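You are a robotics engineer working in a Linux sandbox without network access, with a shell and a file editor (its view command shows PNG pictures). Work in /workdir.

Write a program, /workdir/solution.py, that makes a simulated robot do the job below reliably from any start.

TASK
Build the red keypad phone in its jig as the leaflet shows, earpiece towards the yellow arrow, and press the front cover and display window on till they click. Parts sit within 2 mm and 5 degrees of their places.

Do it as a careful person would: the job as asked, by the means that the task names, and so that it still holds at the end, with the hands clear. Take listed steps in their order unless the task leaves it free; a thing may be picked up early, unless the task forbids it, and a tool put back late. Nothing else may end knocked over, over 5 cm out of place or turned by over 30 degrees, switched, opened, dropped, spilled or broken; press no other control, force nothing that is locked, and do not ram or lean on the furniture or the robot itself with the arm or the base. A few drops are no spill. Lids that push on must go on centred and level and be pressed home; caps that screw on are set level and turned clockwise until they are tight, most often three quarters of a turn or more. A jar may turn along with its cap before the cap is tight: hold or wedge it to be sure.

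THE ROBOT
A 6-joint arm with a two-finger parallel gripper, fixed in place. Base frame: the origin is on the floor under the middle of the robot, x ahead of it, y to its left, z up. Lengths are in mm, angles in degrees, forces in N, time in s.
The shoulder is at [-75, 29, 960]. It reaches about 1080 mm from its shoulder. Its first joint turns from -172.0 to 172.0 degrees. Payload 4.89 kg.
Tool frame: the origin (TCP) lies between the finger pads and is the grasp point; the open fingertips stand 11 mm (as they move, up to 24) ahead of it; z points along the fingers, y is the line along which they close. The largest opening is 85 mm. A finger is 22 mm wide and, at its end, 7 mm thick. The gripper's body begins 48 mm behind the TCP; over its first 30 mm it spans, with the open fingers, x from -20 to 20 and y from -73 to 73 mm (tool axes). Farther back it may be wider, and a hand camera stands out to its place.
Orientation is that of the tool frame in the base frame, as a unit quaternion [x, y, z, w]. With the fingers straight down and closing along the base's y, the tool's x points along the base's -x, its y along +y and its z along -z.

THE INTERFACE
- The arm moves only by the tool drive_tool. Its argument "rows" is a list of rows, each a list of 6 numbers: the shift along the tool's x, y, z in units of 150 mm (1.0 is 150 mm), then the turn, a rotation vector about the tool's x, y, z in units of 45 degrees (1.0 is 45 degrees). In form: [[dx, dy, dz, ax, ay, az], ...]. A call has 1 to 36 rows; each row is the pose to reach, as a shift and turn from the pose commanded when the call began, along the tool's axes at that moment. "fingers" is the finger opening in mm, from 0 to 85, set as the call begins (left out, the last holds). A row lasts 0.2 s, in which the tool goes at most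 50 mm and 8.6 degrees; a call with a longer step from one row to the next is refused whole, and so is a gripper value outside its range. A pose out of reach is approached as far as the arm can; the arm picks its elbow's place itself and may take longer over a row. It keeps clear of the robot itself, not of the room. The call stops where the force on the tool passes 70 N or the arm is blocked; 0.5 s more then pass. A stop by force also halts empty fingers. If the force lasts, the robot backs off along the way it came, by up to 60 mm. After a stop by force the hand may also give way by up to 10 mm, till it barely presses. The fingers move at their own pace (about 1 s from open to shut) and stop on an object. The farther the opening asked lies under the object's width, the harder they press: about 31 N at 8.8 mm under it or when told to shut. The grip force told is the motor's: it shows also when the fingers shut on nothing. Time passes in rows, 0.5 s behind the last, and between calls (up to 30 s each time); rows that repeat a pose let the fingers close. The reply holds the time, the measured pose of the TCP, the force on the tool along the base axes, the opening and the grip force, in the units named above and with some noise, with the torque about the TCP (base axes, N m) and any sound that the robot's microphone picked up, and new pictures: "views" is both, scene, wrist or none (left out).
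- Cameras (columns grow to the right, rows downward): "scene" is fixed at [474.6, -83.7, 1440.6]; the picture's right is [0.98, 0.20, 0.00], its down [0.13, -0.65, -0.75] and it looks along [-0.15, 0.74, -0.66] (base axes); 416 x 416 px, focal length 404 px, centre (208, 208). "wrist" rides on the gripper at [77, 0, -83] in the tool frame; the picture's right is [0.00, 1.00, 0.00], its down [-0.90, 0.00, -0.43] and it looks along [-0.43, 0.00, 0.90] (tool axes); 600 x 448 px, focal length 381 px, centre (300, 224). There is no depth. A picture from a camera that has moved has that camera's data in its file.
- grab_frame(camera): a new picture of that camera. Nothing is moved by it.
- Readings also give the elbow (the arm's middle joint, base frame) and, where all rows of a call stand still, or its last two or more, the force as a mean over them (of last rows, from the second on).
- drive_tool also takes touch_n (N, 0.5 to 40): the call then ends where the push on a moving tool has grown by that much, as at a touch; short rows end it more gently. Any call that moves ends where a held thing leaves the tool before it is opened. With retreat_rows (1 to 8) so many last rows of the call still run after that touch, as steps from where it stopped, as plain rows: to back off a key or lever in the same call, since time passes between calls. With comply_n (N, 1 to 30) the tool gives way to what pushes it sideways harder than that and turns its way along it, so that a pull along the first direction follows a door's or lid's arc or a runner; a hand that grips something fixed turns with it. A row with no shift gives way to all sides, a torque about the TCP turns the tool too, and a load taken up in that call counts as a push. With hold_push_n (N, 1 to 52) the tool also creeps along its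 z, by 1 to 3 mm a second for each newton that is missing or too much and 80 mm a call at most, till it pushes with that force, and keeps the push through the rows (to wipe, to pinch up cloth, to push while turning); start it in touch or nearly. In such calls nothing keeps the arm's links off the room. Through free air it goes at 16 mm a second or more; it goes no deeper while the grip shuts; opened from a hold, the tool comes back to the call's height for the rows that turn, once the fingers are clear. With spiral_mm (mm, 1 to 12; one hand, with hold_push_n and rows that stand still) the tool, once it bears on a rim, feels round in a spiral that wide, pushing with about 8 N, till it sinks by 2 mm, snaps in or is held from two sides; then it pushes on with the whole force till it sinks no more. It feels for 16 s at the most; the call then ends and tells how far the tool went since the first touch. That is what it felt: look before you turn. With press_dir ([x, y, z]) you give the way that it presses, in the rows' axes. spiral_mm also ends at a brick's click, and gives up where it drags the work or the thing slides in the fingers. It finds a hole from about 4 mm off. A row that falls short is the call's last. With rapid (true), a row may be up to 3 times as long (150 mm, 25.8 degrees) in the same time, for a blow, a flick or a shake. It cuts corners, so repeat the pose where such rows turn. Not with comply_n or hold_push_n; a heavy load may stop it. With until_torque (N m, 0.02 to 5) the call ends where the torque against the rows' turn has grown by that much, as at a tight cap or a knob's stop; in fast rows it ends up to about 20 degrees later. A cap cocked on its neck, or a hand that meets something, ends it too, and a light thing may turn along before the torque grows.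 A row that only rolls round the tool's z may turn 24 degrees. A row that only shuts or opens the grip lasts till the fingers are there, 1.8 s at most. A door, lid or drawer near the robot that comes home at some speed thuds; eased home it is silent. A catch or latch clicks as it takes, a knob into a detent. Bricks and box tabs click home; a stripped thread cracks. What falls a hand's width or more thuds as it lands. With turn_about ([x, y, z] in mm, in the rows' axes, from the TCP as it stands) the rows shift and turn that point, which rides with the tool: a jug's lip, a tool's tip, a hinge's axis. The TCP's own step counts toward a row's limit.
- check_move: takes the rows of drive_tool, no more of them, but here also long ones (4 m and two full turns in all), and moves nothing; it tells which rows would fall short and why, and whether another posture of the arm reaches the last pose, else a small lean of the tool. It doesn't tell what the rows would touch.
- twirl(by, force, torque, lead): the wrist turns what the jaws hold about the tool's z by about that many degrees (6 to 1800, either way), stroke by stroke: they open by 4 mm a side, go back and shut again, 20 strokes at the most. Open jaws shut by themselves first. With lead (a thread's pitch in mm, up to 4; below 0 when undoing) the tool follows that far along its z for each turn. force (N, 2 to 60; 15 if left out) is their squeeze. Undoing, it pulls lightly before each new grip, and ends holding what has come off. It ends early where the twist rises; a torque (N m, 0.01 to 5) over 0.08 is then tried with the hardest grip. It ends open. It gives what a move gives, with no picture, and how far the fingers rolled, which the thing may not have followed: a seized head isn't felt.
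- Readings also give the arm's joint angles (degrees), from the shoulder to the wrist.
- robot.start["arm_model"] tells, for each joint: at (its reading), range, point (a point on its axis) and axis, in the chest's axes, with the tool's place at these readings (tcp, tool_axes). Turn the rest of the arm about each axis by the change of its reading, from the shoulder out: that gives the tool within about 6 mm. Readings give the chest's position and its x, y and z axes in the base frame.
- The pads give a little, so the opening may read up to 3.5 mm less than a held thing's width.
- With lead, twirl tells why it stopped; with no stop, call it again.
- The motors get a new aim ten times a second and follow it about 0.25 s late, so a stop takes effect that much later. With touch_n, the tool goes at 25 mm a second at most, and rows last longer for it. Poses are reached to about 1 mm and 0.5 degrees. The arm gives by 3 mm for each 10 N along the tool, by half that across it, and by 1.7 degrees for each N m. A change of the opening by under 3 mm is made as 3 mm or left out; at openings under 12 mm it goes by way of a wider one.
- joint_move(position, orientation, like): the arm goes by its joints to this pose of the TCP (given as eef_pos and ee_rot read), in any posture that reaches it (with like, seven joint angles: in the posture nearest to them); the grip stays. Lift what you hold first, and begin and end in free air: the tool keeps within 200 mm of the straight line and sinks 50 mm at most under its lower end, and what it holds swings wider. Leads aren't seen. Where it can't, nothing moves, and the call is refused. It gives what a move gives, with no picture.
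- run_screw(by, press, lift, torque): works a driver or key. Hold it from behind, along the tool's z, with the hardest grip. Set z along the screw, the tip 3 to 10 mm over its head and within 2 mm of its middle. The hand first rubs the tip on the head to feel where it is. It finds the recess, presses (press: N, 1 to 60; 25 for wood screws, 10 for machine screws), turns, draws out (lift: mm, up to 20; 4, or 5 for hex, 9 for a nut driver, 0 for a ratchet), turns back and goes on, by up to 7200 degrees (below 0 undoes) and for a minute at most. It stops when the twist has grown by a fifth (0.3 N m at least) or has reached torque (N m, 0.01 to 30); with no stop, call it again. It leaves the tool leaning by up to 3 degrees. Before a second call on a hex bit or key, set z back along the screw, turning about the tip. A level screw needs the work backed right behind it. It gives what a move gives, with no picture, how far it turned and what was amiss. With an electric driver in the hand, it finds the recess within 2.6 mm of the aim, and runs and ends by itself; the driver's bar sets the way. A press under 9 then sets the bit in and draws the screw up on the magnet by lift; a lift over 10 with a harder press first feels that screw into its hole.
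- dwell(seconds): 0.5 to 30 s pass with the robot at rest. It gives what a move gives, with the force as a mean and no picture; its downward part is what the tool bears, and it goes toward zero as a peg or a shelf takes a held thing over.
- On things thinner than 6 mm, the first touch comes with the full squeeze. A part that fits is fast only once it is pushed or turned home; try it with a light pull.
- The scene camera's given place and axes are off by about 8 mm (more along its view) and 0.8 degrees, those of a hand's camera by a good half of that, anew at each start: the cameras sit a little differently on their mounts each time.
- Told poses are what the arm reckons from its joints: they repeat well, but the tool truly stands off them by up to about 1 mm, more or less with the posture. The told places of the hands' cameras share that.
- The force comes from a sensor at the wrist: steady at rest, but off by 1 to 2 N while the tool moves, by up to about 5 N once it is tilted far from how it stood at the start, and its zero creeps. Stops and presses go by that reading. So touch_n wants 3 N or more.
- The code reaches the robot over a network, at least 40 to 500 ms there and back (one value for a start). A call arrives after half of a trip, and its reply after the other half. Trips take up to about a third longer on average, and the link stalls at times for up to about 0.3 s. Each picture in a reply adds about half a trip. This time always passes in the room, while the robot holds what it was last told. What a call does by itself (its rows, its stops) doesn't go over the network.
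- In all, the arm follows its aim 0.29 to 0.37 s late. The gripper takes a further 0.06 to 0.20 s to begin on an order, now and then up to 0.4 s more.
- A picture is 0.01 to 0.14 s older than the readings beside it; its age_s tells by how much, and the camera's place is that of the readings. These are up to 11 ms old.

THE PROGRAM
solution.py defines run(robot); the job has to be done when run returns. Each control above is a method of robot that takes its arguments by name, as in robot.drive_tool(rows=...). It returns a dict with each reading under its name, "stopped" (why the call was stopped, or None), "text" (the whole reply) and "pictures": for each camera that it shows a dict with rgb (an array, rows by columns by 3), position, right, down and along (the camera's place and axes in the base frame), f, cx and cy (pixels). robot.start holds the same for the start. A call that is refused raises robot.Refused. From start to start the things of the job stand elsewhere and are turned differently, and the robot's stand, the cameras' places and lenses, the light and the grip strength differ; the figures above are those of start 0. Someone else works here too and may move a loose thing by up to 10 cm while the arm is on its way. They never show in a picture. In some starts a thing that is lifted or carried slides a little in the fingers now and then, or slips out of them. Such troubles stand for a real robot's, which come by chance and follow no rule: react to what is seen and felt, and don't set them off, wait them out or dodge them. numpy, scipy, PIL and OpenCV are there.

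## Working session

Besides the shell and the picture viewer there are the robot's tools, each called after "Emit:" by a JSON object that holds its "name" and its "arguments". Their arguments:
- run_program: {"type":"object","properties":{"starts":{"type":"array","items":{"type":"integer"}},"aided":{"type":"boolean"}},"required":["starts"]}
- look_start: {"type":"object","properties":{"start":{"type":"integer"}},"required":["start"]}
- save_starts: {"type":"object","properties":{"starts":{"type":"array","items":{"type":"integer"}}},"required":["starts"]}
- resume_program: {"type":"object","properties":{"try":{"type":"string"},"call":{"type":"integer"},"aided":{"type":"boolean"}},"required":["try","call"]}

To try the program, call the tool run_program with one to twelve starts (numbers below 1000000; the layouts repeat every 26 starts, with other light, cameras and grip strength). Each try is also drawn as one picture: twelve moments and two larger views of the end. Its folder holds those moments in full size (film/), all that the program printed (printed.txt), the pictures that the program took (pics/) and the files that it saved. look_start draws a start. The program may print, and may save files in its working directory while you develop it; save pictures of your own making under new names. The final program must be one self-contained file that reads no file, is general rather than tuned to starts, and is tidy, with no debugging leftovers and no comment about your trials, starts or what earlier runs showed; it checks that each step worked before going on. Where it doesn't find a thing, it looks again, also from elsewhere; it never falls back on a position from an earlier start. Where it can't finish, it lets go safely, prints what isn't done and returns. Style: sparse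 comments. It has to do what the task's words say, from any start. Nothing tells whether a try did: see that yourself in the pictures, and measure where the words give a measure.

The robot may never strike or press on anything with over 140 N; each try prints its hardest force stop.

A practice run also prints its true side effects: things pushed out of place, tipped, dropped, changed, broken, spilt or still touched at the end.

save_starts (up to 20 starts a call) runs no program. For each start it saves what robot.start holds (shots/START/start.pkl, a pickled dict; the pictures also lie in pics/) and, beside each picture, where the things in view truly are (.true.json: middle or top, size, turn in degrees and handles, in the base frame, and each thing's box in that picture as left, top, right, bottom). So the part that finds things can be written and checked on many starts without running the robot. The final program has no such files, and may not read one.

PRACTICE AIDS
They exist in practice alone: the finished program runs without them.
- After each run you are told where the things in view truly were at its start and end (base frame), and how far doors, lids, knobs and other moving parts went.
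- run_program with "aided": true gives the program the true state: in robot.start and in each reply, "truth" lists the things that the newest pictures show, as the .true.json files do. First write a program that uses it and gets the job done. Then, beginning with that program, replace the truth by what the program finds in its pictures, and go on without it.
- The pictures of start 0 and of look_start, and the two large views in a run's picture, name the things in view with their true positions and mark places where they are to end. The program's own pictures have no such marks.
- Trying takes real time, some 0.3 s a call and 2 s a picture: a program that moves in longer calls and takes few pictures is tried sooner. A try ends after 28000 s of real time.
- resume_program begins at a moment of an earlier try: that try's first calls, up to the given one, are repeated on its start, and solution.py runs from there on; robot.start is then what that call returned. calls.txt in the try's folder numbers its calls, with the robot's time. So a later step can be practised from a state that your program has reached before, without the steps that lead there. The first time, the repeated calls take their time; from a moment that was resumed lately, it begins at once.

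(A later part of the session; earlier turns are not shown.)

```bash
cd /workdir && cat dev/p2_vision.py dev/p3_hand.py
```

```text
# ------------------------------------------------------------------ vision

CAMERA_ON_TOOL = rigid((76.9, 0, -83.1), (0, -25.47, 0)) @ frame(yaw=90)
Fit = namedtuple('Fit', 'pose support colour seen stiffness')
FREE = (30, 30, 30, 30, 30, 30)


class View:
    """A picture with its camera's pose; told is that pose before the mount's correction."""

    def __init__(self, picture, mount=np.eye(4), opening=None):
        axes = np.c_[picture['right'], picture['down'], picture['along']]
        self.told = rigid(picture['position'], Rotation.from_matrix(axes).as_rotvec(degrees=True))
        self.camera = self.told @ mount
        self.tool = self.told @ inverse(CAMERA_ON_TOOL)
        self.fingers = [] if opening is None else [finger_model(opening)]
        self.rgb = picture['rgb'].astype(np.float32)
        self.f, self.centre = picture['f'], np.array([picture['cx'], picture['cy']]) - 0.5

    def project(self, points):
        local = place(inverse(self.camera), points)
        return self.f * local[..., :2] / np.maximum(local[..., 2:], 1.0) + self.centre

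    def ground(self, pixels, z):
        rays = np.c_[(np.asarray(pixels) - self.centre) / self.f, np.ones(len(pixels))] @ self.camera[:3, :3].T
        return self.camera[:3, 3] + rays * (z - self.camera[2, 3]) / np.minimum(rays[:, 2:], -0.2)

    def sample(self, pixels, image=None, how=cv2.INTER_CUBIC):
        grid = pixels.reshape(-1, pixels.shape[-2], 2).astype(np.float32)
        out = cv2.remap(self.rgb if image is None else image, grid, None, how, borderMode=cv2.BORDER_REPLICATE)
        return out.reshape(*pixels.shape[:-1], -1)

    def inside(self, pixels, margin=3):
        return ((pixels > margin) & (pixels < np.array(self.rgb.shape[1::-1]) - 1 - margin)).all(-1)

    def visible(self, points, things):
        free = self.inside(self.project(points))
        for model, pose in things + [(fingers, self.tool) for fingers in self.fingers]:
            start = place(inverse(pose), points)
            ray = place(inverse(pose), self.camera[:3, 3]) - start
            for normals, limits in model.blocks:
                rate = ray @ normals.T
                rate[np.abs(rate) < 1e-9] = 1e-9
                cross = (limits - 0.04 - start @ normals.T) / rate
                enter = np.where(rate < 0, cross, 0).max(1).clip(0)
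                free &= enter >= np.where(rate > 0, cross, 1).min(1)
        return free


def likeness(rgb, tint):
    """How well colours match a named one, from 0 to 1."""
    def hue(colour):
        log = np.log(np.maximum(colour, 0) + 10.0)
        return log[..., 0] - log[..., 1], log[..., 2] - log[..., 1]
    (a, b), (a0, b0) = hue(rgb), hue(np.array(COLOURS[tint], np.float32))
    light = rgb.mean(-1)
    amiss = np.log((light.clip(*BRIGHTNESS.get(tint, (45, 175))) + 25) / (light.clip(0) + 25))
    return np.exp(-0.5 * (((a - a0) ** 2 + (b - b0) ** 2) / (0.15 + 0.22 * np.hypot(a0, b0)) ** 2 + (amiss / 0.2) ** 2))


def edge_field(rgb, blur):
    """Edge strength from 0 to 1 as a vector at twice the angle of the edge's normal."""
    image = cv2.GaussianBlur(np.sqrt(np.maximum(rgb, 0) + 8.0), (0, 0), blur)
    gx, gy = cv2.Sobel(image, -1, 1, 0, scale=0.125), cv2.Sobel(image, -1, 0, 1, scale=0.125)
    field = np.dstack([(gx * gx - gy * gy).sum(2), 2 * (gx * gy).sum(2)])
    return field / (np.linalg.norm(field, axis=2, keepdims=True) + (0.22 / blur) ** 2)


def search(model, view, z, count=3, around=None, radius=np.inf):
    """Best level poses of a model that lies with its bottom at height z, as (score, pose)."""
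    top = z + model.ends[model.upper, 0, 2].mean()
    height = view.camera[2, 3] - top
    step = max(model.size.max() / 80, 0.5, 0.8 * height / view.f)
    rows, cols = view.rgb.shape[:2]
    corners = view.ground([(0, 0), (cols, 0), (0, rows), (cols, rows)], top)[:, :2]
    reach = norm(model.size[:2]) / 2
    middle = view.ground([view.centre], top)[0, :2] if around is None else np.asarray(around)[:2]
    radius = min(radius, 0.85 * height)
    low, high = np.maximum(corners.min(0), middle - radius), np.minimum(corners.max(0), middle + radius)
    if (high - low < 2 * step).any():
        return []
    pad = int(reach / step) + 2
    xs, ys = (np.arange(-pad, int((b - a) / step) + pad) * step + a for a, b in zip(low, high))
    ground = np.dstack([*np.meshgrid(xs, ys), np.full((len(ys), len(xs)), top)])
    pixels = view.project(ground)
    source = cv2.GaussianBlur(view.rgb, (0, 0), max(0.3, 0.4 * step * view.f / height))
    flat = view.sample(pixels, source, cv2.INTER_LINEAR)
    coarse = ground[::4, ::4]
    seen = view.visible(coarse.reshape(-1, 3), []).reshape(coarse.shape[:2]).astype(np.uint8)
    seen = cv2.erode(np.kron(seen, np.ones((4, 4), np.uint8))[:len(ys), :len(xs)], np.ones((5, 5))) > 0
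    field = edge_field(flat, 0.8)
    edges = [np.where(seen, cv2.dilate(field @ np.float32([np.cos(a), np.sin(a)]), np.ones((2, 2))), np.float32(0.3))
             for a in np.arange(12) * np.pi / 6]
    tints = {t: np.where(seen, likeness(flat, t), 0.3).astype(np.float32) for t in set(model.tints)}
    ends = model.ends[model.upper][:, :, :2]
    length = np.linalg.norm(ends[:, 1] - ends[:, 0], axis=1)
    ends = ends[np.searchsorted(np.cumsum(length), (np.arange(70) + 0.5) / 70 * length.sum())]
    bearing = np.degrees(np.arctan2(*(ends[:, 1] - ends[:, 0]).T[::-1])) + 90
    turns = np.arange(0, model.period or 1, np.degrees(1.8 * step / reach))
    shape = (len(ys) - 2 * pad, len(xs) - 2 * pad)
    best, best_turn = np.zeros(shape, np.float32), np.zeros(shape, np.float32)

    def mean_at(maps, points, turn):
        total = np.zeros(shape, np.float32)
        for image, (i, j) in zip(maps, np.round(points @ frame(yaw=turn)[:2, :2].T / step).astype(int) + pad):
            total += image[j:j + shape[0], i:i + shape[1]]
        return total / len(points)

    for turn in turns:
        score = mean_at([edges[k] for k in np.round((bearing + turn) / 15).astype(int) % 12], ends.mean(1), turn)
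        score *= mean_at([tints[t] for t in model.tints], model.spots[:, :2], turn)
        best_turn[score > best] = turn
        best = np.maximum(best, score)
    found = []
    for _ in range(count):
        j, i = np.unravel_index(best.argmax(), shape)
        found.append((float(best[j, i]), frame(xs[i + pad], ys[j + pad], z, best_turn[j, i])))
        cv2.circle(best, (int(i), int(j)), int(model.size[:2].min() / 2 / step), 0, -1)
    return found


def seek(model, view, heights, **where):
    found = [hit for z in heights for hit in search(model, view, z, 1, **where)]
    return max(found, key=lambda hit: hit[0], default=(0.0, None))


def distinct(hits, apart):
    """The poses of the hits, best first, without those close to a better one."""
    poses = []
    for _, pose in sorted(hits, key=lambda hit: -hit[0]):
        if all(norm(pose[:2, 3] - other[:2, 3]) > apart for other in poses):
            poses.append(pose)
    return poses


def change_map(before, after, z):
    """How much each pixel differs from an earlier view from nearly the same pose, over a table at height z."""
    rows, cols = after.rgb.shape[:2]
    points = after.ground(np.dstack(np.meshgrid(np.arange(cols), np.arange(rows))).reshape(-1, 2), z)
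    gaps = [np.sqrt(after.rgb + 8) - np.sqrt(old.clip(0) + 8)
            for old in (before.rgb, before.sample(before.project(points).reshape(rows, cols, 2)))]
    gaps = [np.linalg.norm(cv2.GaussianBlur(gap - np.median(gap, (0, 1)), (0, 0), 1.2), axis=2) for gap in gaps]
    return cv2.GaussianBlur(np.minimum(*gaps), (0, 0), 1.5)


def clear_edges(model, pose, view, others):
    """Which edge pieces a view shows, and a weight that is low where another edge runs close by."""
    ends = place(pose, model.ends)
    things = [(model, pose)] + others
    faces = (np.cross(ends[:, 1] - ends[:, 0], pose[:3, 2]) * (view.camera[:3, 3] - ends[:, 0])).sum(1) > 0
    shown = np.flatnonzero(~(faces & model.rims) & view.visible(ends[:, 0] * 0.85 + ends[:, 1] * 0.15, things)
                           & view.visible(ends[:, 0] * 0.15 + ends[:, 1] * 0.85, things))
    pixels = view.project(ends[shown])
    run = pixels[:, 1] - pixels[:, 0]
    length = np.linalg.norm(run, axis=1) + 1e-9
    run /= length[:, None]
    gap = pixels.mean(1)[None] - pixels.mean(1)[:, None]
    along = np.abs((gap * run[:, None]).sum(2))
    across = np.abs(gap[..., 0] * run[:, None, 1] - gap[..., 1] * run[:, None, 0])
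    close = (np.abs(run @ run.T) > 0.95) & (along < 0.55 * length[:, None]) & (across > 0.4) & (across < 2.5)
    return shown, np.minimum(length, 10) / 10 * np.where(close.any(1), 0.25, 1.0)


def measure(model, pose, view, shown, reach):
    """Per edge piece: how a twist of the pose moves it in the picture, and offsets and merits of edges nearby."""
    ends = place(pose, model.ends[shown])
    pixels = view.project(ends)
    run = pixels[:, 1] - pixels[:, 0]
    normal = np.c_[run[:, 1], -run[:, 0]] / (np.linalg.norm(run, axis=1, keepdims=True) + 1e-9)
    offsets = np.arange(-reach - 1.5, reach + 1.6, 0.5)
    along = pixels[:, :1] + np.linspace(0.12, 0.88, 5)[:, None] * run[:, None]
    profile = view.sample(along[:, :, None] + offsets[:, None] * normal[:, None, None]).mean(1)
    slope = (profile[:, 3:-1] - profile[:, 1:-3]) * 0.5 + (profile[:, 4:] - profile[:, :-4]) * 0.25
    steps = model.steps[shown]
    contrast = np.where(steps.any(1)[:, None], (slope * steps[:, None]).sum(2), np.linalg.norm(slope, axis=2))
    left, mid, right = contrast[:, :-2], contrast[:, 1:-1], contrast[:, 2:]
    offsets = offsets[3:-3] + (0.25 * (right - left) / np.maximum(2 * mid - left - right, 1e-6)).clip(-0.3, 0.3)
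    mid = np.where((mid > left) & (mid >= right) & (mid > 2.5), mid, 0)
    merit = mid / (mid + 6 + 0.15 * mid.max(1, keepdims=True))
    strongest = np.argsort(-merit, axis=1)[:, :2 + int(reach) // 2]
    points = ends.mean(1)
    local = place(inverse(view.camera), points)
    gradient = np.c_[normal, -(normal * local[:, :2]).sum(1) / local[:, 2]] * view.f / local[:, 2:]
    gradient = gradient @ view.camera[:3, :3].T
    rows = np.c_[gradient @ pose[:3, :3], np.radians(np.cross(points - pose[:3, 3], gradient)) @ pose[:3, :3]]
    return rows, np.take_along_axis(offsets, strongest, 1), np.take_along_axis(merit, strongest, 1)


def settle(rows, offsets, merits, prior, pull, starts):
    """From each starting twist, matches pieces to edges and solves, in turn; gives the best twist and its support."""
    steps = starts
    outer = (rows[:, :, None] * rows[:, None]).reshape(-1, 36)
    for scale in (2.0, 1.5, 1.1, 0.8, 0.7, 0.7)[0 if len(starts) > 1 else 2:]:
        gaps = (offsets[None] - (steps @ rows.T)[..., None]).astype(np.float32)
        closeness = merits.astype(np.float32) * np.exp(-0.5 * (gaps / scale) ** 2)
        pick = closeness.argmax(2)[..., None]
        weight = np.take_along_axis(closeness, pick, 2)[..., 0] / 0.5 ** 2
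        gap = np.take_along_axis(gaps, pick, 2)[..., 0]
        stiffness = (weight @ outer).reshape(-1, 6, 6) + np.diag(prior)
        steps = steps + np.linalg.solve(stiffness, ((weight * gap) @ rows + prior * (pull - steps))[..., None])[..., 0]
    best = np.argmax(weight.sum(1) * 0.7 ** 2 - 0.5 * (prior * (steps - pull) ** 2).sum(1))
    return steps[best], weight[best] * 0.5 ** 2, stiffness[best]


def fit(model, pose, views, slack, others=(), reach=2.0, anchor=None):
    """Lays a model's edges on those in the views, up to reach (mm) away; slack ties it to the anchor pose."""
    anchor = pose if anchor is None else anchor
    slack = np.array(slack, float)
    scale = max(view.f / norm(view.camera[:3, 3] - pose[:3, 3]) for view in views)
    arm = np.radians(norm(model.size[:2]) / 2)
    spread = np.minimum(2 * slack, reach * np.array([1, 1, 1, 0.4 / arm, 0.4 / arm, 0.6 / arm]))
    random = np.random.default_rng(0)
    for share, tries in ((1, 250), (0.35, 30), (0, 1), (0, 1)):
        shown = [(view, *clear_edges(model, pose, view, list(others))) for view in views]
        shown = [entry for entry in shown if len(entry[1]) > 3]
        if not shown:
            return Fit(pose, 0.0, 0.0, 0.0, np.eye(6))
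        pixels = round(2.5 + 1.2 * share * reach * scale)
        rows, offsets, merits = map(
            np.concatenate, zip(*[measure(model, pose, view, pieces, pixels) for view, pieces, _ in shown]))
        weight = np.concatenate([entry[2] for entry in shown])
        starts = random.uniform(-1, 1, (tries, 6)) * spread * share
        starts[0] = 0
        step, agreement, stiffness = settle(rows, offsets, merits * weight[:, None], slack ** -2,
                                            twist(inverse(pose) @ anchor), starts)
        pose = pose @ rigid(step[:3], step[3:])
    seen = sum(model.upper[entry[1]].sum() for entry in shown) / model.upper.sum() / len(views)
    return Fit(pose, agreement.sum() / weight.sum(), colour_match(model, pose, views, others), seen, stiffness)


def colour_match(model, pose, views, others=()):
    """How well the model's colours show, from 0 to 1; the worst of them counts most."""
    spots, tints, scores = place(pose, model.spots), np.array(model.tints), {}
    for view in views:
        shown = view.visible(spots, list(others))
        colours = view.sample(view.project(spots)[None])[0]
        for tint in set(tints[shown]):
            scores.setdefault(tint, []).extend(likeness(colours[shown & (tints == tint)], tint))
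    if not scores:
        return 0.0
    mean = np.concatenate(list(scores.values())).mean()
    return float(np.sqrt(mean * min((sum(each) + mean) / (len(each) + 1) for each in scores.values())))


def calibrate(sightings, height):
    """The wrist camera's offset from its told place and the pose of a level model at a known height."""
    first = sightings[0][1].pose
    measured = []
    for view, seen in sightings:
        to_camera = inverse(view.camera) @ seen.pose
        wobble = adjoint(inverse(to_camera))
        spread = np.linalg.inv(seen.stiffness) + wobble @ np.diag((0.12 ** 2,) * 3 + (0.02 ** 2,) * 3) @ wobble.T
        measured.append((view.told, to_camera, np.linalg.cholesky(np.linalg.inv(spread)).T))

    def unpack(x):
        return rigid(x[:3], x[3:6]), frame(*first[:3, 3], yaw_of(first)) @ rigid(x[6:9], x[9:])

    def residuals(x):
        offset, where = unpack(x)
        return np.concatenate([scale @ twist(inverse(told @ offset @ to_camera) @ where)
                               for told, to_camera, scale in measured]
                              + [x[:3] / 6, x[3:6], x[9:11] / 0.1, [(where[2, 3] - height) / 0.1]])

    solution = least_squares(residuals, np.zeros(12), loss='soft_l1', f_scale=2.0)
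    return *unpack(solution.x), float(np.sqrt(np.mean(solution.fun ** 2)))


# ------------------------------------------------------------------ motion

FINGERS_DOWN = rigid(turn=(180, 0, 0))
ARM_SPAN, WRIST_ASIDE, WRIST_AHEAD, WRIST_TO_TCP, WRIST_RANGE = 809.0, 133.5, 100.0, 242.0, 168.0


class Trouble(Exception):
    """A step did not work."""


class Slip(Trouble):
    """The held part has left the fingers."""


def tool_pose(position, yaw, lean=0.0, roll=0.0):
    """Fingers down with the tool's x along yaw; a lean of 25 degrees points the camera straight down."""
    return frame(*position, yaw) @ FINGERS_DOWN @ rigid(turn=(roll, 0, 0)) @ rigid(turn=(0, lean, 0))


def turned_about(point, turn):
    return rigid(point, turn) @ rigid(-np.asarray(point))


def tilt_and_yaw(tool):
    """A tool's orientation as a yaw followed by a tilt (rotation vector) about a level axis."""
    axis = np.cross((0, 0, -1), tool[:3, 2])
    tilt = axis / max(norm(axis), 1e-9) * (180 - tilt_of(tool))
    return tilt, yaw_of(rigid(turn=-tilt) @ tool)


class Hand:
    """Moves the tool through poses in the base frame and keeps track of what was commanded."""

    def __init__(self, robot):
        self.robot = robot
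        self.mount = np.eye(4)
        self.holding = False
        self.table = -np.inf
        self.base = np.add(robot.start['arm_model']['point'][0], robot.start['chest position'])
        self.note(robot.start)
        self.aim = self.pose

    def note(self, reading):
        self.reading = reading
        self.pose = rigid(reading['eef_pos'], Rotation.from_quat(reading['ee_rot']).as_rotvec(degrees=True))
        self.opening = reading['width']

    def posture(self, pose):
        """For a pose: how far the arm must stretch, the last joint's angle, and the height of the forearm's end."""
        wrist = pose[:3, 3] - WRIST_TO_TCP * pose[:3, 2] - self.base
        bearing = np.arctan2(wrist[1], wrist[0]) - np.arcsin(min(1.0, WRIST_ASIDE / norm(wrist[:2])))
        across = np.array([-np.sin(bearing), np.cos(bearing), 0])
        ahead = np.cross(pose[:3, 2], across)
        ahead /= norm(ahead)
        forearm = wrist - WRIST_ASIDE * across - WRIST_AHEAD * ahead
        roll = np.degrees(np.arctan2(ahead @ pose[:3, 1], -ahead @ pose[:3, 0]))
        return norm(forearm), roll, forearm[2] + self.base[2]

    def reaches(self, pose):
        stretch, wrist, height = self.posture(pose)
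        return stretch < ARM_SPAN and abs(wrist) < WRIST_RANGE and height > self.table + 88

    def within_reach(self, pose, pivot=None):
        """The pose, swung about a point towards the robot as far as it takes to be reached."""
        pivot = place(pose, (0, 0, 22)) if pivot is None else pivot
        outward = (pivot - self.base) * (1, 1, 0)
        axis = np.cross(outward / norm(outward), (0, 0, 1))
        for swing in range(0, 50, 2):
            for spin in (0, 15, -15, 30, -30):
                swung = turned_about(pivot, swing * axis) @ turned_about(pivot, (0, 0, spin)) @ pose
                if self.reaches(swung):
                    return swung
                if self.posture(swung)[0] >= ARM_SPAN:
                    break
        raise Trouble('a place is out of reach')

    def path(self, start, goal, pace):
        """Poses a row apart, eased at both ends, turning the way round that the wrist allows."""
        (tilt, yaw), (last_tilt, last_yaw) = tilt_and_yaw(start), tilt_and_yaw(goal)
        turn = wrap(last_yaw - yaw)
        turn += 360 * round((self.posture(start)[1] - self.posture(goal)[1] - turn) / 360)
        rows = max(norm(goal[:3, 3] - start[:3, 3]) / pace, np.hypot(turn, norm(last_tilt - tilt)) / 7.5)
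        speed = np.ones(int(np.ceil(rows + 1e-9)))
        if len(speed) > 2:
            speed = np.r_[0.5, speed[1:], 0.5]
        return [rigid(start[:3, 3] + t * (goal[:3, 3] - start[:3, 3]), tilt + t * (last_tilt - tilt))
                @ tool_pose((0, 0, 0), yaw + t * turn) for t in np.cumsum(speed) / speed.sum()]

    def move(self, *goals, pace=40.0, rest=0, **options):
        """Goes through the goals in short rows; gives the reason if the arm was stopped."""
        poses = []
        for goal in goals:
            poses += self.path(poses[-1] if poses else self.aim, goal, pace)
        poses += poses[-1:] * rest
        while poses:
            part, poses = poses[:20], poses[20:]
            rows = [(twist(inverse(self.aim) @ p) / (150, 150, 150, 45, 45, 45)).tolist() for p in part]
            self.note(self.robot.drive_tool(rows=rows, **options))
            line, self.aim = [self.aim] + part, part[-1]
            if self.reading['stopped']:
                line = np.array([p[:3, 3] for p in line])
                line = np.linspace(line[:-1], line[1:], 40).reshape(-1, 3)
                nearest = line[np.linalg.norm(line - self.pose[:3, 3], axis=1).argmin()]
                self.aim = shifted(self.aim, nearest - self.aim[:3, 3])
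                self.resync(2.5, 1.0)
                if 'changed by' not in self.reading['stopped']: log('  stop:', self.reading['stopped'][:90], ps(self.pose), self.reading['ft_force'])  #D
            if self.holding and (self.reading['grip_force'] < 3 or 'left the tool' in (self.reading['stopped'] or '')):
                self.holding = False
                raise Slip('it slipped out of the fingers')
            if self.reading['stopped']:
                return self.reading['stopped']
        return None

    def resync(self, shift, turn, share=0.0):
        """Takes the measured pose as the commanded one where the two have come apart."""
        off = twist(inverse(self.aim) @ self.pose)
        apart = norm(off[:3]) > shift or norm(off[3:]) > turn
        if apart: log('  resync', off)  #D
        self.aim = self.pose if apart else self.aim @ rigid(share * off[:3], share * off[3:])
        return apart

    def travel(self, *goals, rest=1, **options):
        """A move through free air that has to arrive."""
        for _ in range(3):
            stopped = self.move(*goals, rest=rest, **options)
            if stopped and 'left the tool' not in stopped:
                raise Trouble('the arm was stopped: ' + stopped)
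            if not stopped and not self.resync(2.0, 0.8, 0.25):
                return
            goals = goals[-1:]
        if norm(self.pose[:3, 3] - goals[-1][:3, 3]) > 5:
            raise Trouble('the arm fell short of a pose')

    def rise(self, height, **options):
        self.travel(self.within_reach(shifted(self.aim, (0, 0, height))), **options)

    def lower(self, distance, force=3.5, pace=1.5):
        """Straight down by so much, or until a touch; tells whether it touched."""
        return self.move(shifted(self.aim, (0, 0, -distance)), pace=pace, rest=1, touch_n=force) is not None

    def grip(self, width):
        """Shuts the fingers on a part, once more if it yields; tells whether they hold it."""
        self.move(self.aim, rest=1, fingers=width - 2.8)
        if width - 2.3 < self.opening < width - 1:
            self.move(self.aim, rest=1, fingers=max(width - 6, 0))
        self.holding = self.reading['grip_force'] > 4 and self.opening > width - 3
        return self.holding

    def let_go(self):
        self.holding = False
        self.move(self.aim, rest=1, fingers=min(self.opening + 4, 85))
        self.rise(16, pace=6)

    def look(self):
        picture = self.robot.grab_frame(camera='wrist')['pictures']['wrist']
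        return View(picture, self.mount, self.opening)
```

```bash
cd /workdir && cat dev/p1_models.py; cat dev/dbg.py dev/x5.py dev/x6.py dev/sub.py dev/v.py
```

```text
"""Builds the keypad phone in its jig, guided by the wrist camera."""
from collections import namedtuple
from itertools import product

import cv2
import numpy as np
from scipy.optimize import least_squares
from scipy.spatial.transform import Rotation

# ---------------------------------------------------------------- geometry


def frame(x=0.0, y=0.0, z=0.0, yaw=0.0):
    return rigid((x, y, z), (0, 0, yaw))


def rigid(shift=(0, 0, 0), turn=(0, 0, 0)):
    pose = np.eye(4)
    pose[:3, :3] = Rotation.from_rotvec(turn, degrees=True).as_matrix()
    pose[:3, 3] = shift
    return pose


def inverse(pose):
    out = np.eye(4)
    out[:3, :3] = pose[:3, :3].T
    out[:3, 3] = -pose[:3, :3].T @ pose[:3, 3]
    return out


def place(pose, points):
    return np.asarray(points, float) @ pose[:3, :3].T + pose[:3, 3]


def shifted(pose, shift):
    return rigid(shift) @ pose


def twist(pose):
    """Shift (mm) and rotation vector (degrees) of a pose."""
    return np.r_[pose[:3, 3], Rotation.from_matrix(pose[:3, :3]).as_rotvec(degrees=True)]


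def adjoint(pose):
    """Carries a small twist from a pose's own axes to its parent's."""
    axes = pose[:3, :3]
    return np.block([[axes, np.radians(np.cross(pose[:3, 3], axes.T).T)], [np.zeros((3, 3)), axes]])


def yaw_of(pose):
    return np.degrees(np.arctan2(pose[1, 0], pose[0, 0]))


def tilt_of(pose):
    return np.degrees(np.arccos(np.clip(pose[2, 2], -1, 1)))


def wrap(angle):
    return (angle + 180.0) % 360.0 - 180.0


def norm(vector):
    return float(np.linalg.norm(vector))


def rect(width, length, x=0.0, y=0.0, radius=0.0):
    points = []
    for k, (sx, sy) in enumerate(((1, 1), (-1, 1), (-1, -1), (1, -1))):
        for a in np.radians(90 * k + np.linspace(0, 90, 6 if radius else 1)):
            points.append((x + sx * (width / 2 - radius) + radius * np.cos(a),
                           y + sy * (length / 2 - radius) + radius * np.sin(a)))
    return np.array(points)


def disc(radius, x=0.0, y=0.0, sides=24):
    a = np.linspace(0, 2 * np.pi, sides, endpoint=False)
    return np.c_[x + radius * np.cos(a), y + radius * np.sin(a)]


# ------------------------------------------------------------------ models

COLOURS = dict(red=(170, 50, 48), green=(48, 120, 66), orange=(205, 105, 36), blue=(48, 88, 165),
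               yellow=(215, 165, 45), white=(215, 213, 212), silver=(165, 162, 158), dark=(48, 48, 50),
               glass=(50, 53, 58), gold=(200, 163, 72))
BRIGHTNESS = dict(white=(150, 255), silver=(115, 255), dark=(0, 75), glass=(0, 135), gold=(40, 255))


class Model:
    """A thing as edges, convex blocks and coloured patches; origin mid-bottom, y to the earpiece."""

    def __init__(self, name, size, period=360, roll=None):
        self.name, self.size, self.period, self.roll = name, np.array(size, float), period, roll
        self.ends, self.steps, self.upper, self.rims, self.blocks, self.patches = [], [], [], [], [], []

    def piece(self, start, end, step=(0, 0, 0), upper=True, rim=False):
        """step is the change of colour from the right of the edge to its left, where it is known."""
        cuts = np.linspace(start, end, int(np.ceil(norm(np.subtract(end, start)) / (2.5 + self.size.max() / 40))) + 1)
        for ends in zip(cuts, cuts[1:]):
            self.ends.append(ends)
            self.steps.append(np.array(step) / max(norm(step), 1e-9))
            self.upper.append(upper)
            self.rims.append(rim)

    def edge(self, outline, z, step=(0, 0, 0), upper=True, closed=True, rim=False):
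        corners = np.c_[outline, np.full(len(outline), z)]
        for start, end in list(zip(corners, np.roll(corners, -1, 0)))[:None if closed else -1]:
            self.piece(start, end, step, upper, rim)

    def wall(self, outline, low, high, step):
        """A side coloured like its top: it shows its foot where it faces the camera, else its rim."""
        self.edge(outline, low, step, upper=False)
        self.edge(outline, high, step, rim=True)

    def block(self, outline, low, high):
        side = np.roll(outline, -1, 0) - outline
        out = np.c_[side[:, 1], -side[:, 0]] / np.linalg.norm(side, axis=1, keepdims=True)
        normals = np.r_[np.c_[out, np.zeros(len(out))], [[0, 0, 1], [0, 0, -1]]]
        self.blocks.append((normals, np.r_[(out * outline).sum(1), high, -low]))

    def patch(self, outline, z, colour, on=None):
        self.patches.append((outline, z, colour))
        if on:
            self.edge(outline, z, np.subtract(COLOURS[colour], COLOURS[on]))

    def body(self, outline, low, high, colour, bevel=0.0):
        self.block(outline, low + bevel, high - bevel)
        self.patch(outline, high, colour)
        self.edge(outline, high - bevel)
        self.edge(outline, low + bevel, upper=False)

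    def fence(self, width, length, x, y, low, high, thick):
        for s in (-1, 1):
            self.block(rect(thick, length, x + s * (width - thick) / 2, y), low, high)
            self.block(rect(width, thick, x, y + s * (length - thick) / 2), low, high)

    def finish(self):
        self.ends, self.steps, self.upper, self.rims = map(np.array, (self.ends, self.steps, self.upper, self.rims))
        scale = 4
        half = np.ceil(self.size[:2] / 2 + 2)
        index = np.full((2 * scale * half[::-1]).astype(int), 255, np.uint8)
        for k, (outline, _, colour) in enumerate(self.patches):
            cv2.fillPoly(index, [np.round((outline + half) * scale).astype(np.int32)], k if colour else 255)
        spots, self.tints = [], []
        for tint in COLOURS:
            mask = np.isin(index, [k for k, p in enumerate(self.patches) if p[2] == tint])
            rows, cols = np.nonzero(cv2.erode(mask.astype(np.uint8), np.ones((3, 3))))
            count = min(len(rows), int(np.clip(len(rows) ** 0.5 / 5, 4, 30)))
            for i in np.random.default_rng(0).choice(len(rows), count, replace=False):
                spots.append((cols[i] / scale - half[0], rows[i] / scale - half[1],
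                              self.patches[index[rows[i], cols[i]]][1]))
                self.tints.append(tint)
        self.spots = np.array(spots)
        return self


ARROW = np.array([(-11, 72.5), (11, 72.5), (0, 82.5)])


def jig_model():
    m = Model('jig', (99, 169, 4))
    m.block(rect(99, 169), -12, -0.55)
    m.patch(rect(99, 169, radius=6), 0, 'white')
    m.edge(rect(99.3, 169.3, radius=6), -0.55)
    darker = np.subtract(COLOURS['dark'], COLOURS['white'])
    for sx in (-1, 1):
        m.block(rect(22, 24, sx * 60.5), -12, -9)
        m.block(disc(5, sx * 61.5, 0, 8), -9, -6)
        for sy in (-1, 1):
            for w, l, x, y in ((8, 30, 31.5, 56.5), (15.3, 8, 19.85, 67.5)):
                m.block(rect(w - 0.4, l - 0.4, sx * x, sy * y), 0, 2.5)
                m.patch(rect(w, l, sx * x, sy * y), 2, 'dark')
            m.block(rect(5.6, 29.8, sx * 32.6, sy * 56.5), 0, 4.7)
            m.block(rect(17.6, 5.6, sx * 21, sy * 68.6), 0, 4.7)
            for z, line in ((0, ((35.4, 71.3), (12.2, 71.3), (12.2, 63.6), (27.6, 63.6), (27.6, 41.6),
                                 (35.4, 41.6), (35.4, 71.3))),
                            (4.7, ((29.8, 41.6), (35.4, 41.6), (35.4, 71.4), (12.2, 71.4), (12.2, 65.8)))):
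                m.edge((np.array(line) * (sx, sy))[::sx * sy], z, darker, closed=False, rim=z > 0)
    m.patch(ARROW, 1.5, 'yellow')
    return m.finish()


def shell_model():
    m = Model('back shell', (54, 126, 8))
    m.patch(rect(54, 126, radius=9), 4, 'red')
    m.edge(rect(53.9, 125.9, radius=9), 7.7)
    m.edge(rect(53.7, 125.8, radius=9), 0.25, upper=False)
    m.edge(rect(49.7, 121.7, radius=6.85), 7.9, (-1, -0.3, -0.3))
    m.block(rect(53.6, 125.7, radius=9), 0, 2)
    m.fence(53.6, 125.7, 0, 0, 0, 7.7, 1.95)
    for w, l, x, y in ((36, 52, 0, -14), (26, 11, 5, -51), (9, 16, 14, 29)):
        m.fence(w + 3.7, l + 3.7, x, y, 2, 4.7, 1.5)
        m.edge(rect(w + 3.7, l + 3.7, x, y), 4.7)
    m.edge(disc(11.85, -9, 29), 4.7)
    m.block(disc(11.85, -9, 29, 12), 2, 4.4)
    for r, x, y in ((2, 18, 50), (2, 22.2, -34), (3, -17, 52), (3, -17, -52)):
        m.block(disc(r, x, y, 8), 2, 8)
        m.edge(disc(r, x, y, 10), 8, (1, 0.3, 0.3))
    for y in (-52, 52):
        m.block(disc(1.4, -17, y, 6), 8, 13)
    return m.finish()


def battery_model():
    m = Model('battery', (36, 52, 5.4))
    m.body(rect(36, 51.7, 0, -0.15), 0, 5.4, 'white', 0.1)
    m.patch(rect(34.8, 4.7, 0, 23.3), 5.4, 'dark')
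    m.edge(np.array([(-17, 20.6), (3, 20.6)]), 5.4, (-1, -1, -1), closed=False)
    for x in (5, 9, 13):
        m.patch(rect(2.4, 4, x, 23.4), 5.4, None)
        m.patch(rect(1.5, 2.8, x, 23.4), 5.4, 'gold')
    return m.finish()


def aerial_model():
    m = Model('aerial block', (26, 11, 5.4), 180)
    m.body(rect(25.8, 11), 0, 5.5, 'orange', 0.3)
    for x in range(-10, 11, 4):
        m.patch(rect(1.7, 8, x), 5.55, None)
        m.edge(rect(1.7, 8, x), 5.55)
    return m.finish()


def speaker_model():
    m = Model('loudspeaker', (20, 20, 5.4), 0)
    m.block(disc(10), 0, 5.4)
    m.edge(disc(10), 0, upper=False)
    m.patch(disc(9.3), 5.5, 'silver', 'dark')
    m.patch(disc(7.6), 5.5, 'dark', 'silver')
    return m.finish()


def motor_model():
    m = Model('shaker motor', (9, 16, 5.4), 180)
    m.body(rect(8.9, 15.8), 0, 5.5, 'blue', 0.3)
    m.patch(rect(4.8, 10), 5.55, 'silver', 'blue')
    return m.finish()


def board_model():
    m = Model('circuit board', (48, 119, 4))
    m.body(rect(48, 119, radius=6), 0, 1.5, 'green')
    m.patch(rect(45.7, 47.7, 0, -23.5), 2.5, 'white')
    for w, l, x, y, tint in ((42, 44, 0, -23.5, 'white'), (38, 40, 0, 23.5, 'silver'), (15.6, 8, 2.1, 52.4, 'dark')):
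        m.fence(w + 3.7, l + 3.7, x, y, 1.5, 4, 1.5)
        m.wall(rect(w + 3.7, l + 3.7, x, y), 1.5, 4, np.subtract(COLOURS[tint], COLOURS['green']))
    m.patch(rect(19.3, 11.7, 2.1, 52.4), 4, None)
    for row in range(5):
        for x in (-13, 0, 13):
            m.edge(disc(3.05, x, -39.4 + 8.05 * row, 8), 1.6, (-1, -1, -1))
    return m.finish()


def display_model():
    m = Model('display', (38, 40, 4))
    m.body(rect(37.8, 39.9), 0, 4, 'silver', 0.05)
    m.patch(rect(34.9, 33.2, 0, 2.05), 4.15, 'glass', 'silver')
    m.patch(rect(23.9, 3.9, 0, -17.55), 4.15, 'orange', 'silver')
    return m.finish()


def earpiece_model():
    m = Model('earpiece', (16, 8, 4), 180)
    m.body(rect(15.5, 7.8), 0, 4, 'silver', 0.15)
    m.patch(rect(11.9, 3.95), 4.25, 'dark', 'silver')
    return m.finish()


def keys_model():
    m = Model('key mat', (42, 44, 7.6))
    m.block(rect(41.4, 43.6), 0, 1.8)
    m.edge(rect(41.7, 43.8), 1.8)
    m.edge(rect(41.4, 43.8), 0, upper=False)
    m.block(rect(38.4, 40.4), 1.8, 7.2)
    m.edge(np.array([(-19.2, 13), (-19.2, -20.3), (19.2, -20.3), (19.2, 13)]), 1.8, (-1, -1, -1), False, False)
    for row in range(5):
        for x, top in ((-13.2, 'green'), (0, None), (13.2, 'red')):
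            key = rect(12, 7.15, x, -16.7 + 8.35 * row)
            m.patch(key, 7.2, top if row == 4 else 'dark')
            if row == 4:
                m.edge(key[:2], 7.2, closed=False)
            else:
                m.patch(rect(5, 7, *key.mean(0)), 7.2, None)
            for side in np.flatnonzero((row < 4, x >= 0, row > 0, x <= 0)):
                m.edge(np.roll(key, -side, 0)[:2], 7.2, (1, 1, 1), closed=False)
    return m.finish()


def cover_model():
    m = Model('front cover', (54, 126, 8.7))
    m.patch(rect(54, 126, radius=9), 8.7, 'red')
    m.edge(rect(54.1, 126.1, radius=9), 8.5)
    m.edge(rect(53.6, 125.8, radius=9), 0.2, upper=False)
    m.fence(53.6, 125.8, 0, 0, 0.2, 8.5, 2)
    for w, l, x, y in ((54, 21.2, 0, 52.4), (54, 7.5, 0, 1.4), (54, 18.4, 0, -53.8),
                       (6.9, 126, 23.55, 0), (6.9, 126, -23.55, 0)):
        m.block(rect(w, l, x, y), 7.1, 8.5)
    for opening in (rect(34.4, 36.6, 0, 23.5), rect(40.2, 42.2, 0, -23.5)):
        m.patch(opening, 8.7, None)
        m.edge(opening, 8.55)
        m.edge(opening, 7.1, upper=False)
    m.patch(rect(14, 2, 0, 52.4), 8.7, None)
    m.edge(rect(14, 2, 0, 52.4), 8.7, (-1, 0, 0))
    m.patch(rect(32, 8, 0, -53), 8.7, None)
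    return m.finish()


def window_model():
    m = Model('display window', (40, 42, 3), 180)
    m.fence(40, 42, 0, 0, 1.6, 3, 3.5)
    m.patch(rect(40, 42, radius=1.5), 3, 'dark')
    m.patch(rect(33, 35), 3, None)
    m.edge(rect(40, 42, radius=1.5), 3)
    m.edge(rect(40, 42, radius=1.5), 1.6, upper=False)
    m.edge(rect(33, 34.9), 3.1)
    return m.finish()


def plain_model(part, colour, length, width, height, roll):
    """A small part without its markings, rolled about x."""
    outline = rect(length - 0.2, width - 0.2) if part.period else disc(length / 2)
    m = Model(part.name, (length, width, height), 360 if roll % 90 else 180 if roll else part.period, roll)
    m.body(outline, 0, height, colour)
    for corner in outline if part.period else ():
        m.piece((*corner, 0), (*corner, height))
    m.finish()
    pose = rigid(turn=(roll, 0, 0)) @ frame(z=-height / 2)
    m.size = 2 * place(pose, m.ends).max((0, 1))
    pose[2, 3] += m.size[2] / 2
    m.ends, m.spots = place(pose, m.ends), place(pose, m.spots * (0.8, 0.6, 0.5))
    m.upper = m.ends[:, :, 2].mean(1) > 0.6 * m.size[2]
    normals, limits = m.blocks[0]
    normals, limits = normals @ pose[:3, :3].T, limits - normals @ inverse(pose)[:3, 3]
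    m.blocks, up = [(normals, limits)], normals[:, 2] > 0.01
    m.spots[:, 2] += ((limits[up] - m.spots @ normals[up].T) / normals[up, 2]).min(1)
    return m


def overturned_models(part, colour):
    """The shapes that a small part shows on its back, on its side, on an edge and on its end."""
    length, width, height = part.size[:2].max(), part.size[:2].min(), part.size[2]
    shapes = [plain_model(part, colour, length, width, height, roll) for roll in (0, 90, 45)]
    return shapes + [plain_model(part, colour, width, height, length, 0)] if part.period else shapes


def finger_reach(opening):
    """How far the fingertips stand ahead of the TCP; they swing on 57 mm links."""
    return np.sqrt(57.15 ** 2 - (opening / 2 - 5) ** 2) - 32.75


def finger_model(opening):
    m = Model('fingers', (22, 85, 60))
    tip = finger_reach(opening)
    for s in (-1, 1):
        m.block(rect(22.6, 7.6, 0, s * (opening / 2 + 3.5)), tip - 38, tip)
        m.block(rect(18, 13, 0, s * (opening / 2 + 9)), tip - 40, tip - 9)
        m.block(rect(30, 26, 0, s * (opening / 2 + 13)), tip - 70, tip - 33)
        m.block(rect(40, 60, 0, s * (opening / 2 + 42)), tip - 90, tip - 45)
    return m


def finger_points(span, play):
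    """Points on the underside of fingers that stand so much wider than a part, in the tool's axes."""
    outer = (span + play) / 2 + 7
    outline = [(x, 0) for x in np.linspace(-11, 11, 13)] + list(product((-11, 11), (2, 4, 7, 10, 14)))
    points = [(x, y, up) for x, up in outline for y in np.linspace(span / 2 + 1.2, outer, 6)]
    points += [(x, outer + y, 9) for x in (-9, -3, 3, 9) for y in (3, 8)]
    return np.array([(x, side * y, finger_reach(span) - up) for x, y, up in points for side in (-1, 1)])


class Relief:
    """The heights of things round a place, on a level grid with two cells to the millimetre."""

    def __init__(self, things, centre, reach, floor):
        self.corner = centre[:2] - reach
        steps = np.arange(0, 2 * reach, 0.5)
        grid = np.dstack(np.meshgrid(*(self.corner[:, None] + steps), centre[2]))
        self.heights = np.full(grid.shape[:2], floor, np.float32)
        for model, pose in things:
            points = place(inverse(pose), grid)
            for normals, limits in model.blocks:
                under = (points @ normals[:-2].T < limits[:-2]).all(-1)
                self.heights[under] = np.maximum(self.heights[under], pose[2, 3] + limits[-2])

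    def cells(self, points):
        cells = np.round(2 * (points[..., :2] - self.corner)).astype(int).clip(0, len(self.heights) - 1)
        return cells[..., 1], cells[..., 0]

    def under(self, points, margin, values=None):
        """The greatest height, or other value, within a margin of each point."""
        near = cv2.getStructuringElement(cv2.MORPH_ELLIPSE, (2 * round(2 * margin) + 1,) * 2)
        return cv2.dilate(self.heights if values is None else values, near)[self.cells(points)]

    def overlap(self, points, marks):
        """For each point, whether it lies on one of the marks, as a share of all the marks."""
        values = np.zeros_like(self.heights)
        values[self.cells(marks)] = 1 / len(marks)
        return self.under(points, 1.5, values)


import pickle as _pk, time as _time
np.set_printoptions(precision=2, suppress=True, linewidth=220)
def ps(p): return '[%7.2f %7.2f %7.2f | %5.2f %5.2f %7.2f]'%(*p[:3,3],np.degrees(np.arcsin(p[2,1])),-np.degrees(np.arcsin(p[2,0])),yaw_of(p))
def fs(f): return ps(f.pose)+' s%.2f c%.2f v%.2f'%f[1:4]
_N=[0,0]
_print=print
def log(*a):
    with open('log.txt','a') as f: _print('c%d p%d'%tuple(_N),*[('%.2f'%x if isinstance(x,float) else x) for x in a],file=f)
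def print(*a):
    _print(*a)
    with open('log.txt','a') as f: _print(*a,file=f)
def sounds(h): return [l for l in h.reading['text'].split('\n') if not l.startswith(('time_s','eef_pos','ee_rot','ft_force','torque','width','grip_force','joint','elbow','chest','mean force'))]
class _Count:
    def __init__(s,r): s._r=r; s.start=r.start; s.Refused=r.Refused; s.w=85
    def __getattr__(s,k):
        f=getattr(s._r,k)
        def g(**a):
            out=f(**a);_N[0]+=1
            s.w=out.get('width',s.w)
            if out.get('pictures'): _N[1]+=1; _W.append(s.w)
            t=[l for l in out['text'].split('\n') if 'sound' in l.lower() or 'heard' in l.lower()]
            if t: log('   SOUND',t)
            return out
        return g
_W=[]
_run=run
def run(robot):
    t=_time.process_time()
    try: _run(_Count(robot))
    finally:
        log('cpu',_time.process_time()-t); _pk.dump(_W,open('widths.pkl','wb'))

def dump(job,step):
    if job.robot.start['time_s']>0: return
    _pk.dump(dict(call=_N[0],mount=job.hand.mount,jig=job.jig,built={m.name:p for m,p in job.built.items()},aim=job.hand.aim,
        survey=[{k:(v.astype(np.uint8) if k=='rgb' else v) for k,v in x.__dict__.items() if k!='fingers'} for x in job.survey],
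        arm=job.robot.start['arm_model'],chest=job.robot.start['chest position'],reading={k:v for k,v in job.hand.reading.items() if k!='pictures'}),
        open('state%d.pkl'%[s.model.name for s in STEPS].index(step.model.name),'wb'))
def restore(robot,path):
    st=_pk.load(open(path,'rb'));robot=_Count(robot)
    robot.start={**st['reading'],**robot.start,'arm_model':st['arm'],'chest position':st['chest']}
    job=Job(robot);job.hand.mount=st['mount'];job.jig=st['jig'];job.hand.aim=st['aim'];job.hand.table=job.jig[2,3]+TABLE;job.hand.resync(1.5,.6)
    names={s.model.name:s.model for s in STEPS};job.built={names[k]:p for k,p in st['built'].items()}
    for d in st['survey']:
        v=View.__new__(View);v.__dict__.update(d);v.rgb=v.rgb.astype(np.float32);v.fingers=[finger_model(85)];job.survey.append(v)
    return job
_put = Job.put_in
_R = {}
def put(self, step):
    if 'rng' not in _R: _R['rng'] = np.random.default_rng(int(self.robot.start['pictures']['scene']['rgb'].astype(np.int64).sum()) if 'pictures' in self.robot.start and 'scene' in self.robot.start['pictures'] else 0)
    rng = _R['rng']
    if step.model.name in _R or rng.random() > CHANCE.get(step.model.name, 0.5):
        _R[step.model.name] = 1
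        return _put(self, step)
    _R[step.model.name] = 1
    hand = self.hand
    seat, now = self.seat_of(step), hand.pose @ self.held
    way = (now - seat)[:3, 3] * (1, 1, 0)
    d = min(rng.uniform(0, 30) if rng.random() < 0.6 else rng.uniform(30, 110), norm(way))
    goal = shifted(seat, way / max(norm(way), 1) * d + np.r_[rng.uniform(-3, 3, 2), 0])
    goal[2, 3] = max(self.jig[2, 3] + 20, seat[2, 3] + step.hover + 7) + 2
    t = 500 / step.model.size.max()
    goal = goal @ rigid(turn=(*rng.uniform(-1, 1, 2) * min(t, 20), rng.uniform(-8, 8)))
    goal = hand.within_reach(goal @ inverse(self.held), goal[:3, 3]) @ self.held
    log('  DROP', twist(inverse(self.jig) @ goal))
    self.carry(goal)
    hand.holding = False
    hand.move(hand.aim, rest=1, fingers=hand.opening + 4)
    raise Slip('it slipped on purpose')
Job.put_in = put
CHANCE = {'aerial block': 1, 'loudspeaker': 1, 'shaker motor': 1, 'earpiece': 1}
def go(job,k):
    import glob,json,re
    d='/workdir/runs/'+RUN
    p=[int(l.split()[1][1:]) for l in open(d+'/log.txt') if '== '+STEPS[k].model.name in l][0]
    fs_=sorted(glob.glob(d+'/pics/*_wrist.png'),key=lambda s:int(s.split('/')[-1].split('_')[0]))
    old=[]
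    for f in fs_[p+1:p+4]:
        j=json.load(open(f[:-4]+'.json'));j['rgb']=cv2.imread(f)[...,::-1];old.append(View(j,job.hand.mount,85))
    l=[l for l in open(d+'/log.txt').read().split('== '+STEPS[k].model.name+'\n')[1].split('\n') if 'inspect' in l][0]
    job.origins=[frame(*map(float,l.split('[')[1].split('|')[0].split()))]
    real=job.guesses; job.hand.holding=False; job.hand.aim=job.hand.pose; job.hand.rise(30)
    where=level(job.hand.pose,job.jig[2,3])
    def first(model,afresh):
        job.guesses=real; job.last=where
        if model in OVERTURNED: job.before=old
        return real(model,afresh)
    job.guesses=first
    for step in STEPS[k:k+N]:
        try: job.fit_part(step)
        except Trouble as t: print('FAILED',t); return
    print('done')
N=1
def sub(p,pairs):
    p='/workdir/dev/'+p
    s=open(p).read()
    for a,b in pairs:
        assert s.count(a)==1,(p,a,s.count(a))
        s=s.replace(a,b)
    open(p,'w').write(s)
import cv2,glob,numpy as np,sys,os
# dev/v.py RUN:p[:x:y:half] ...   (offset -1 for resumed runs is the caller's business)
ims=[]
for a in sys.argv[1:]:
    r,p,*c=a.split(':')
    f=sorted(glob.glob('/workdir/runs/%s/pics/*_wrist.png'%r),key=lambda s:int(os.path.basename(s).split('_')[0]))
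    im=cv2.imread(f[int(p)])
    if c:
        x,y,h=map(int,c);im=cv2.getRectSubPix(im,(2*h,int(1.5*h)),(x,y))
    ims.append(cv2.resize(im,(480,358),interpolation=cv2.INTER_AREA if im.shape[1]>480 else cv2.INTER_CUBIC))
n=2 if len(ims)<=4 else 3
while len(ims)%n: ims.append(ims[-1]*0)
cv2.imwrite('/tmp/a.png',np.vstack([np.hstack(ims[i:i+n]) for i in range(0,len(ims),n)]))
```

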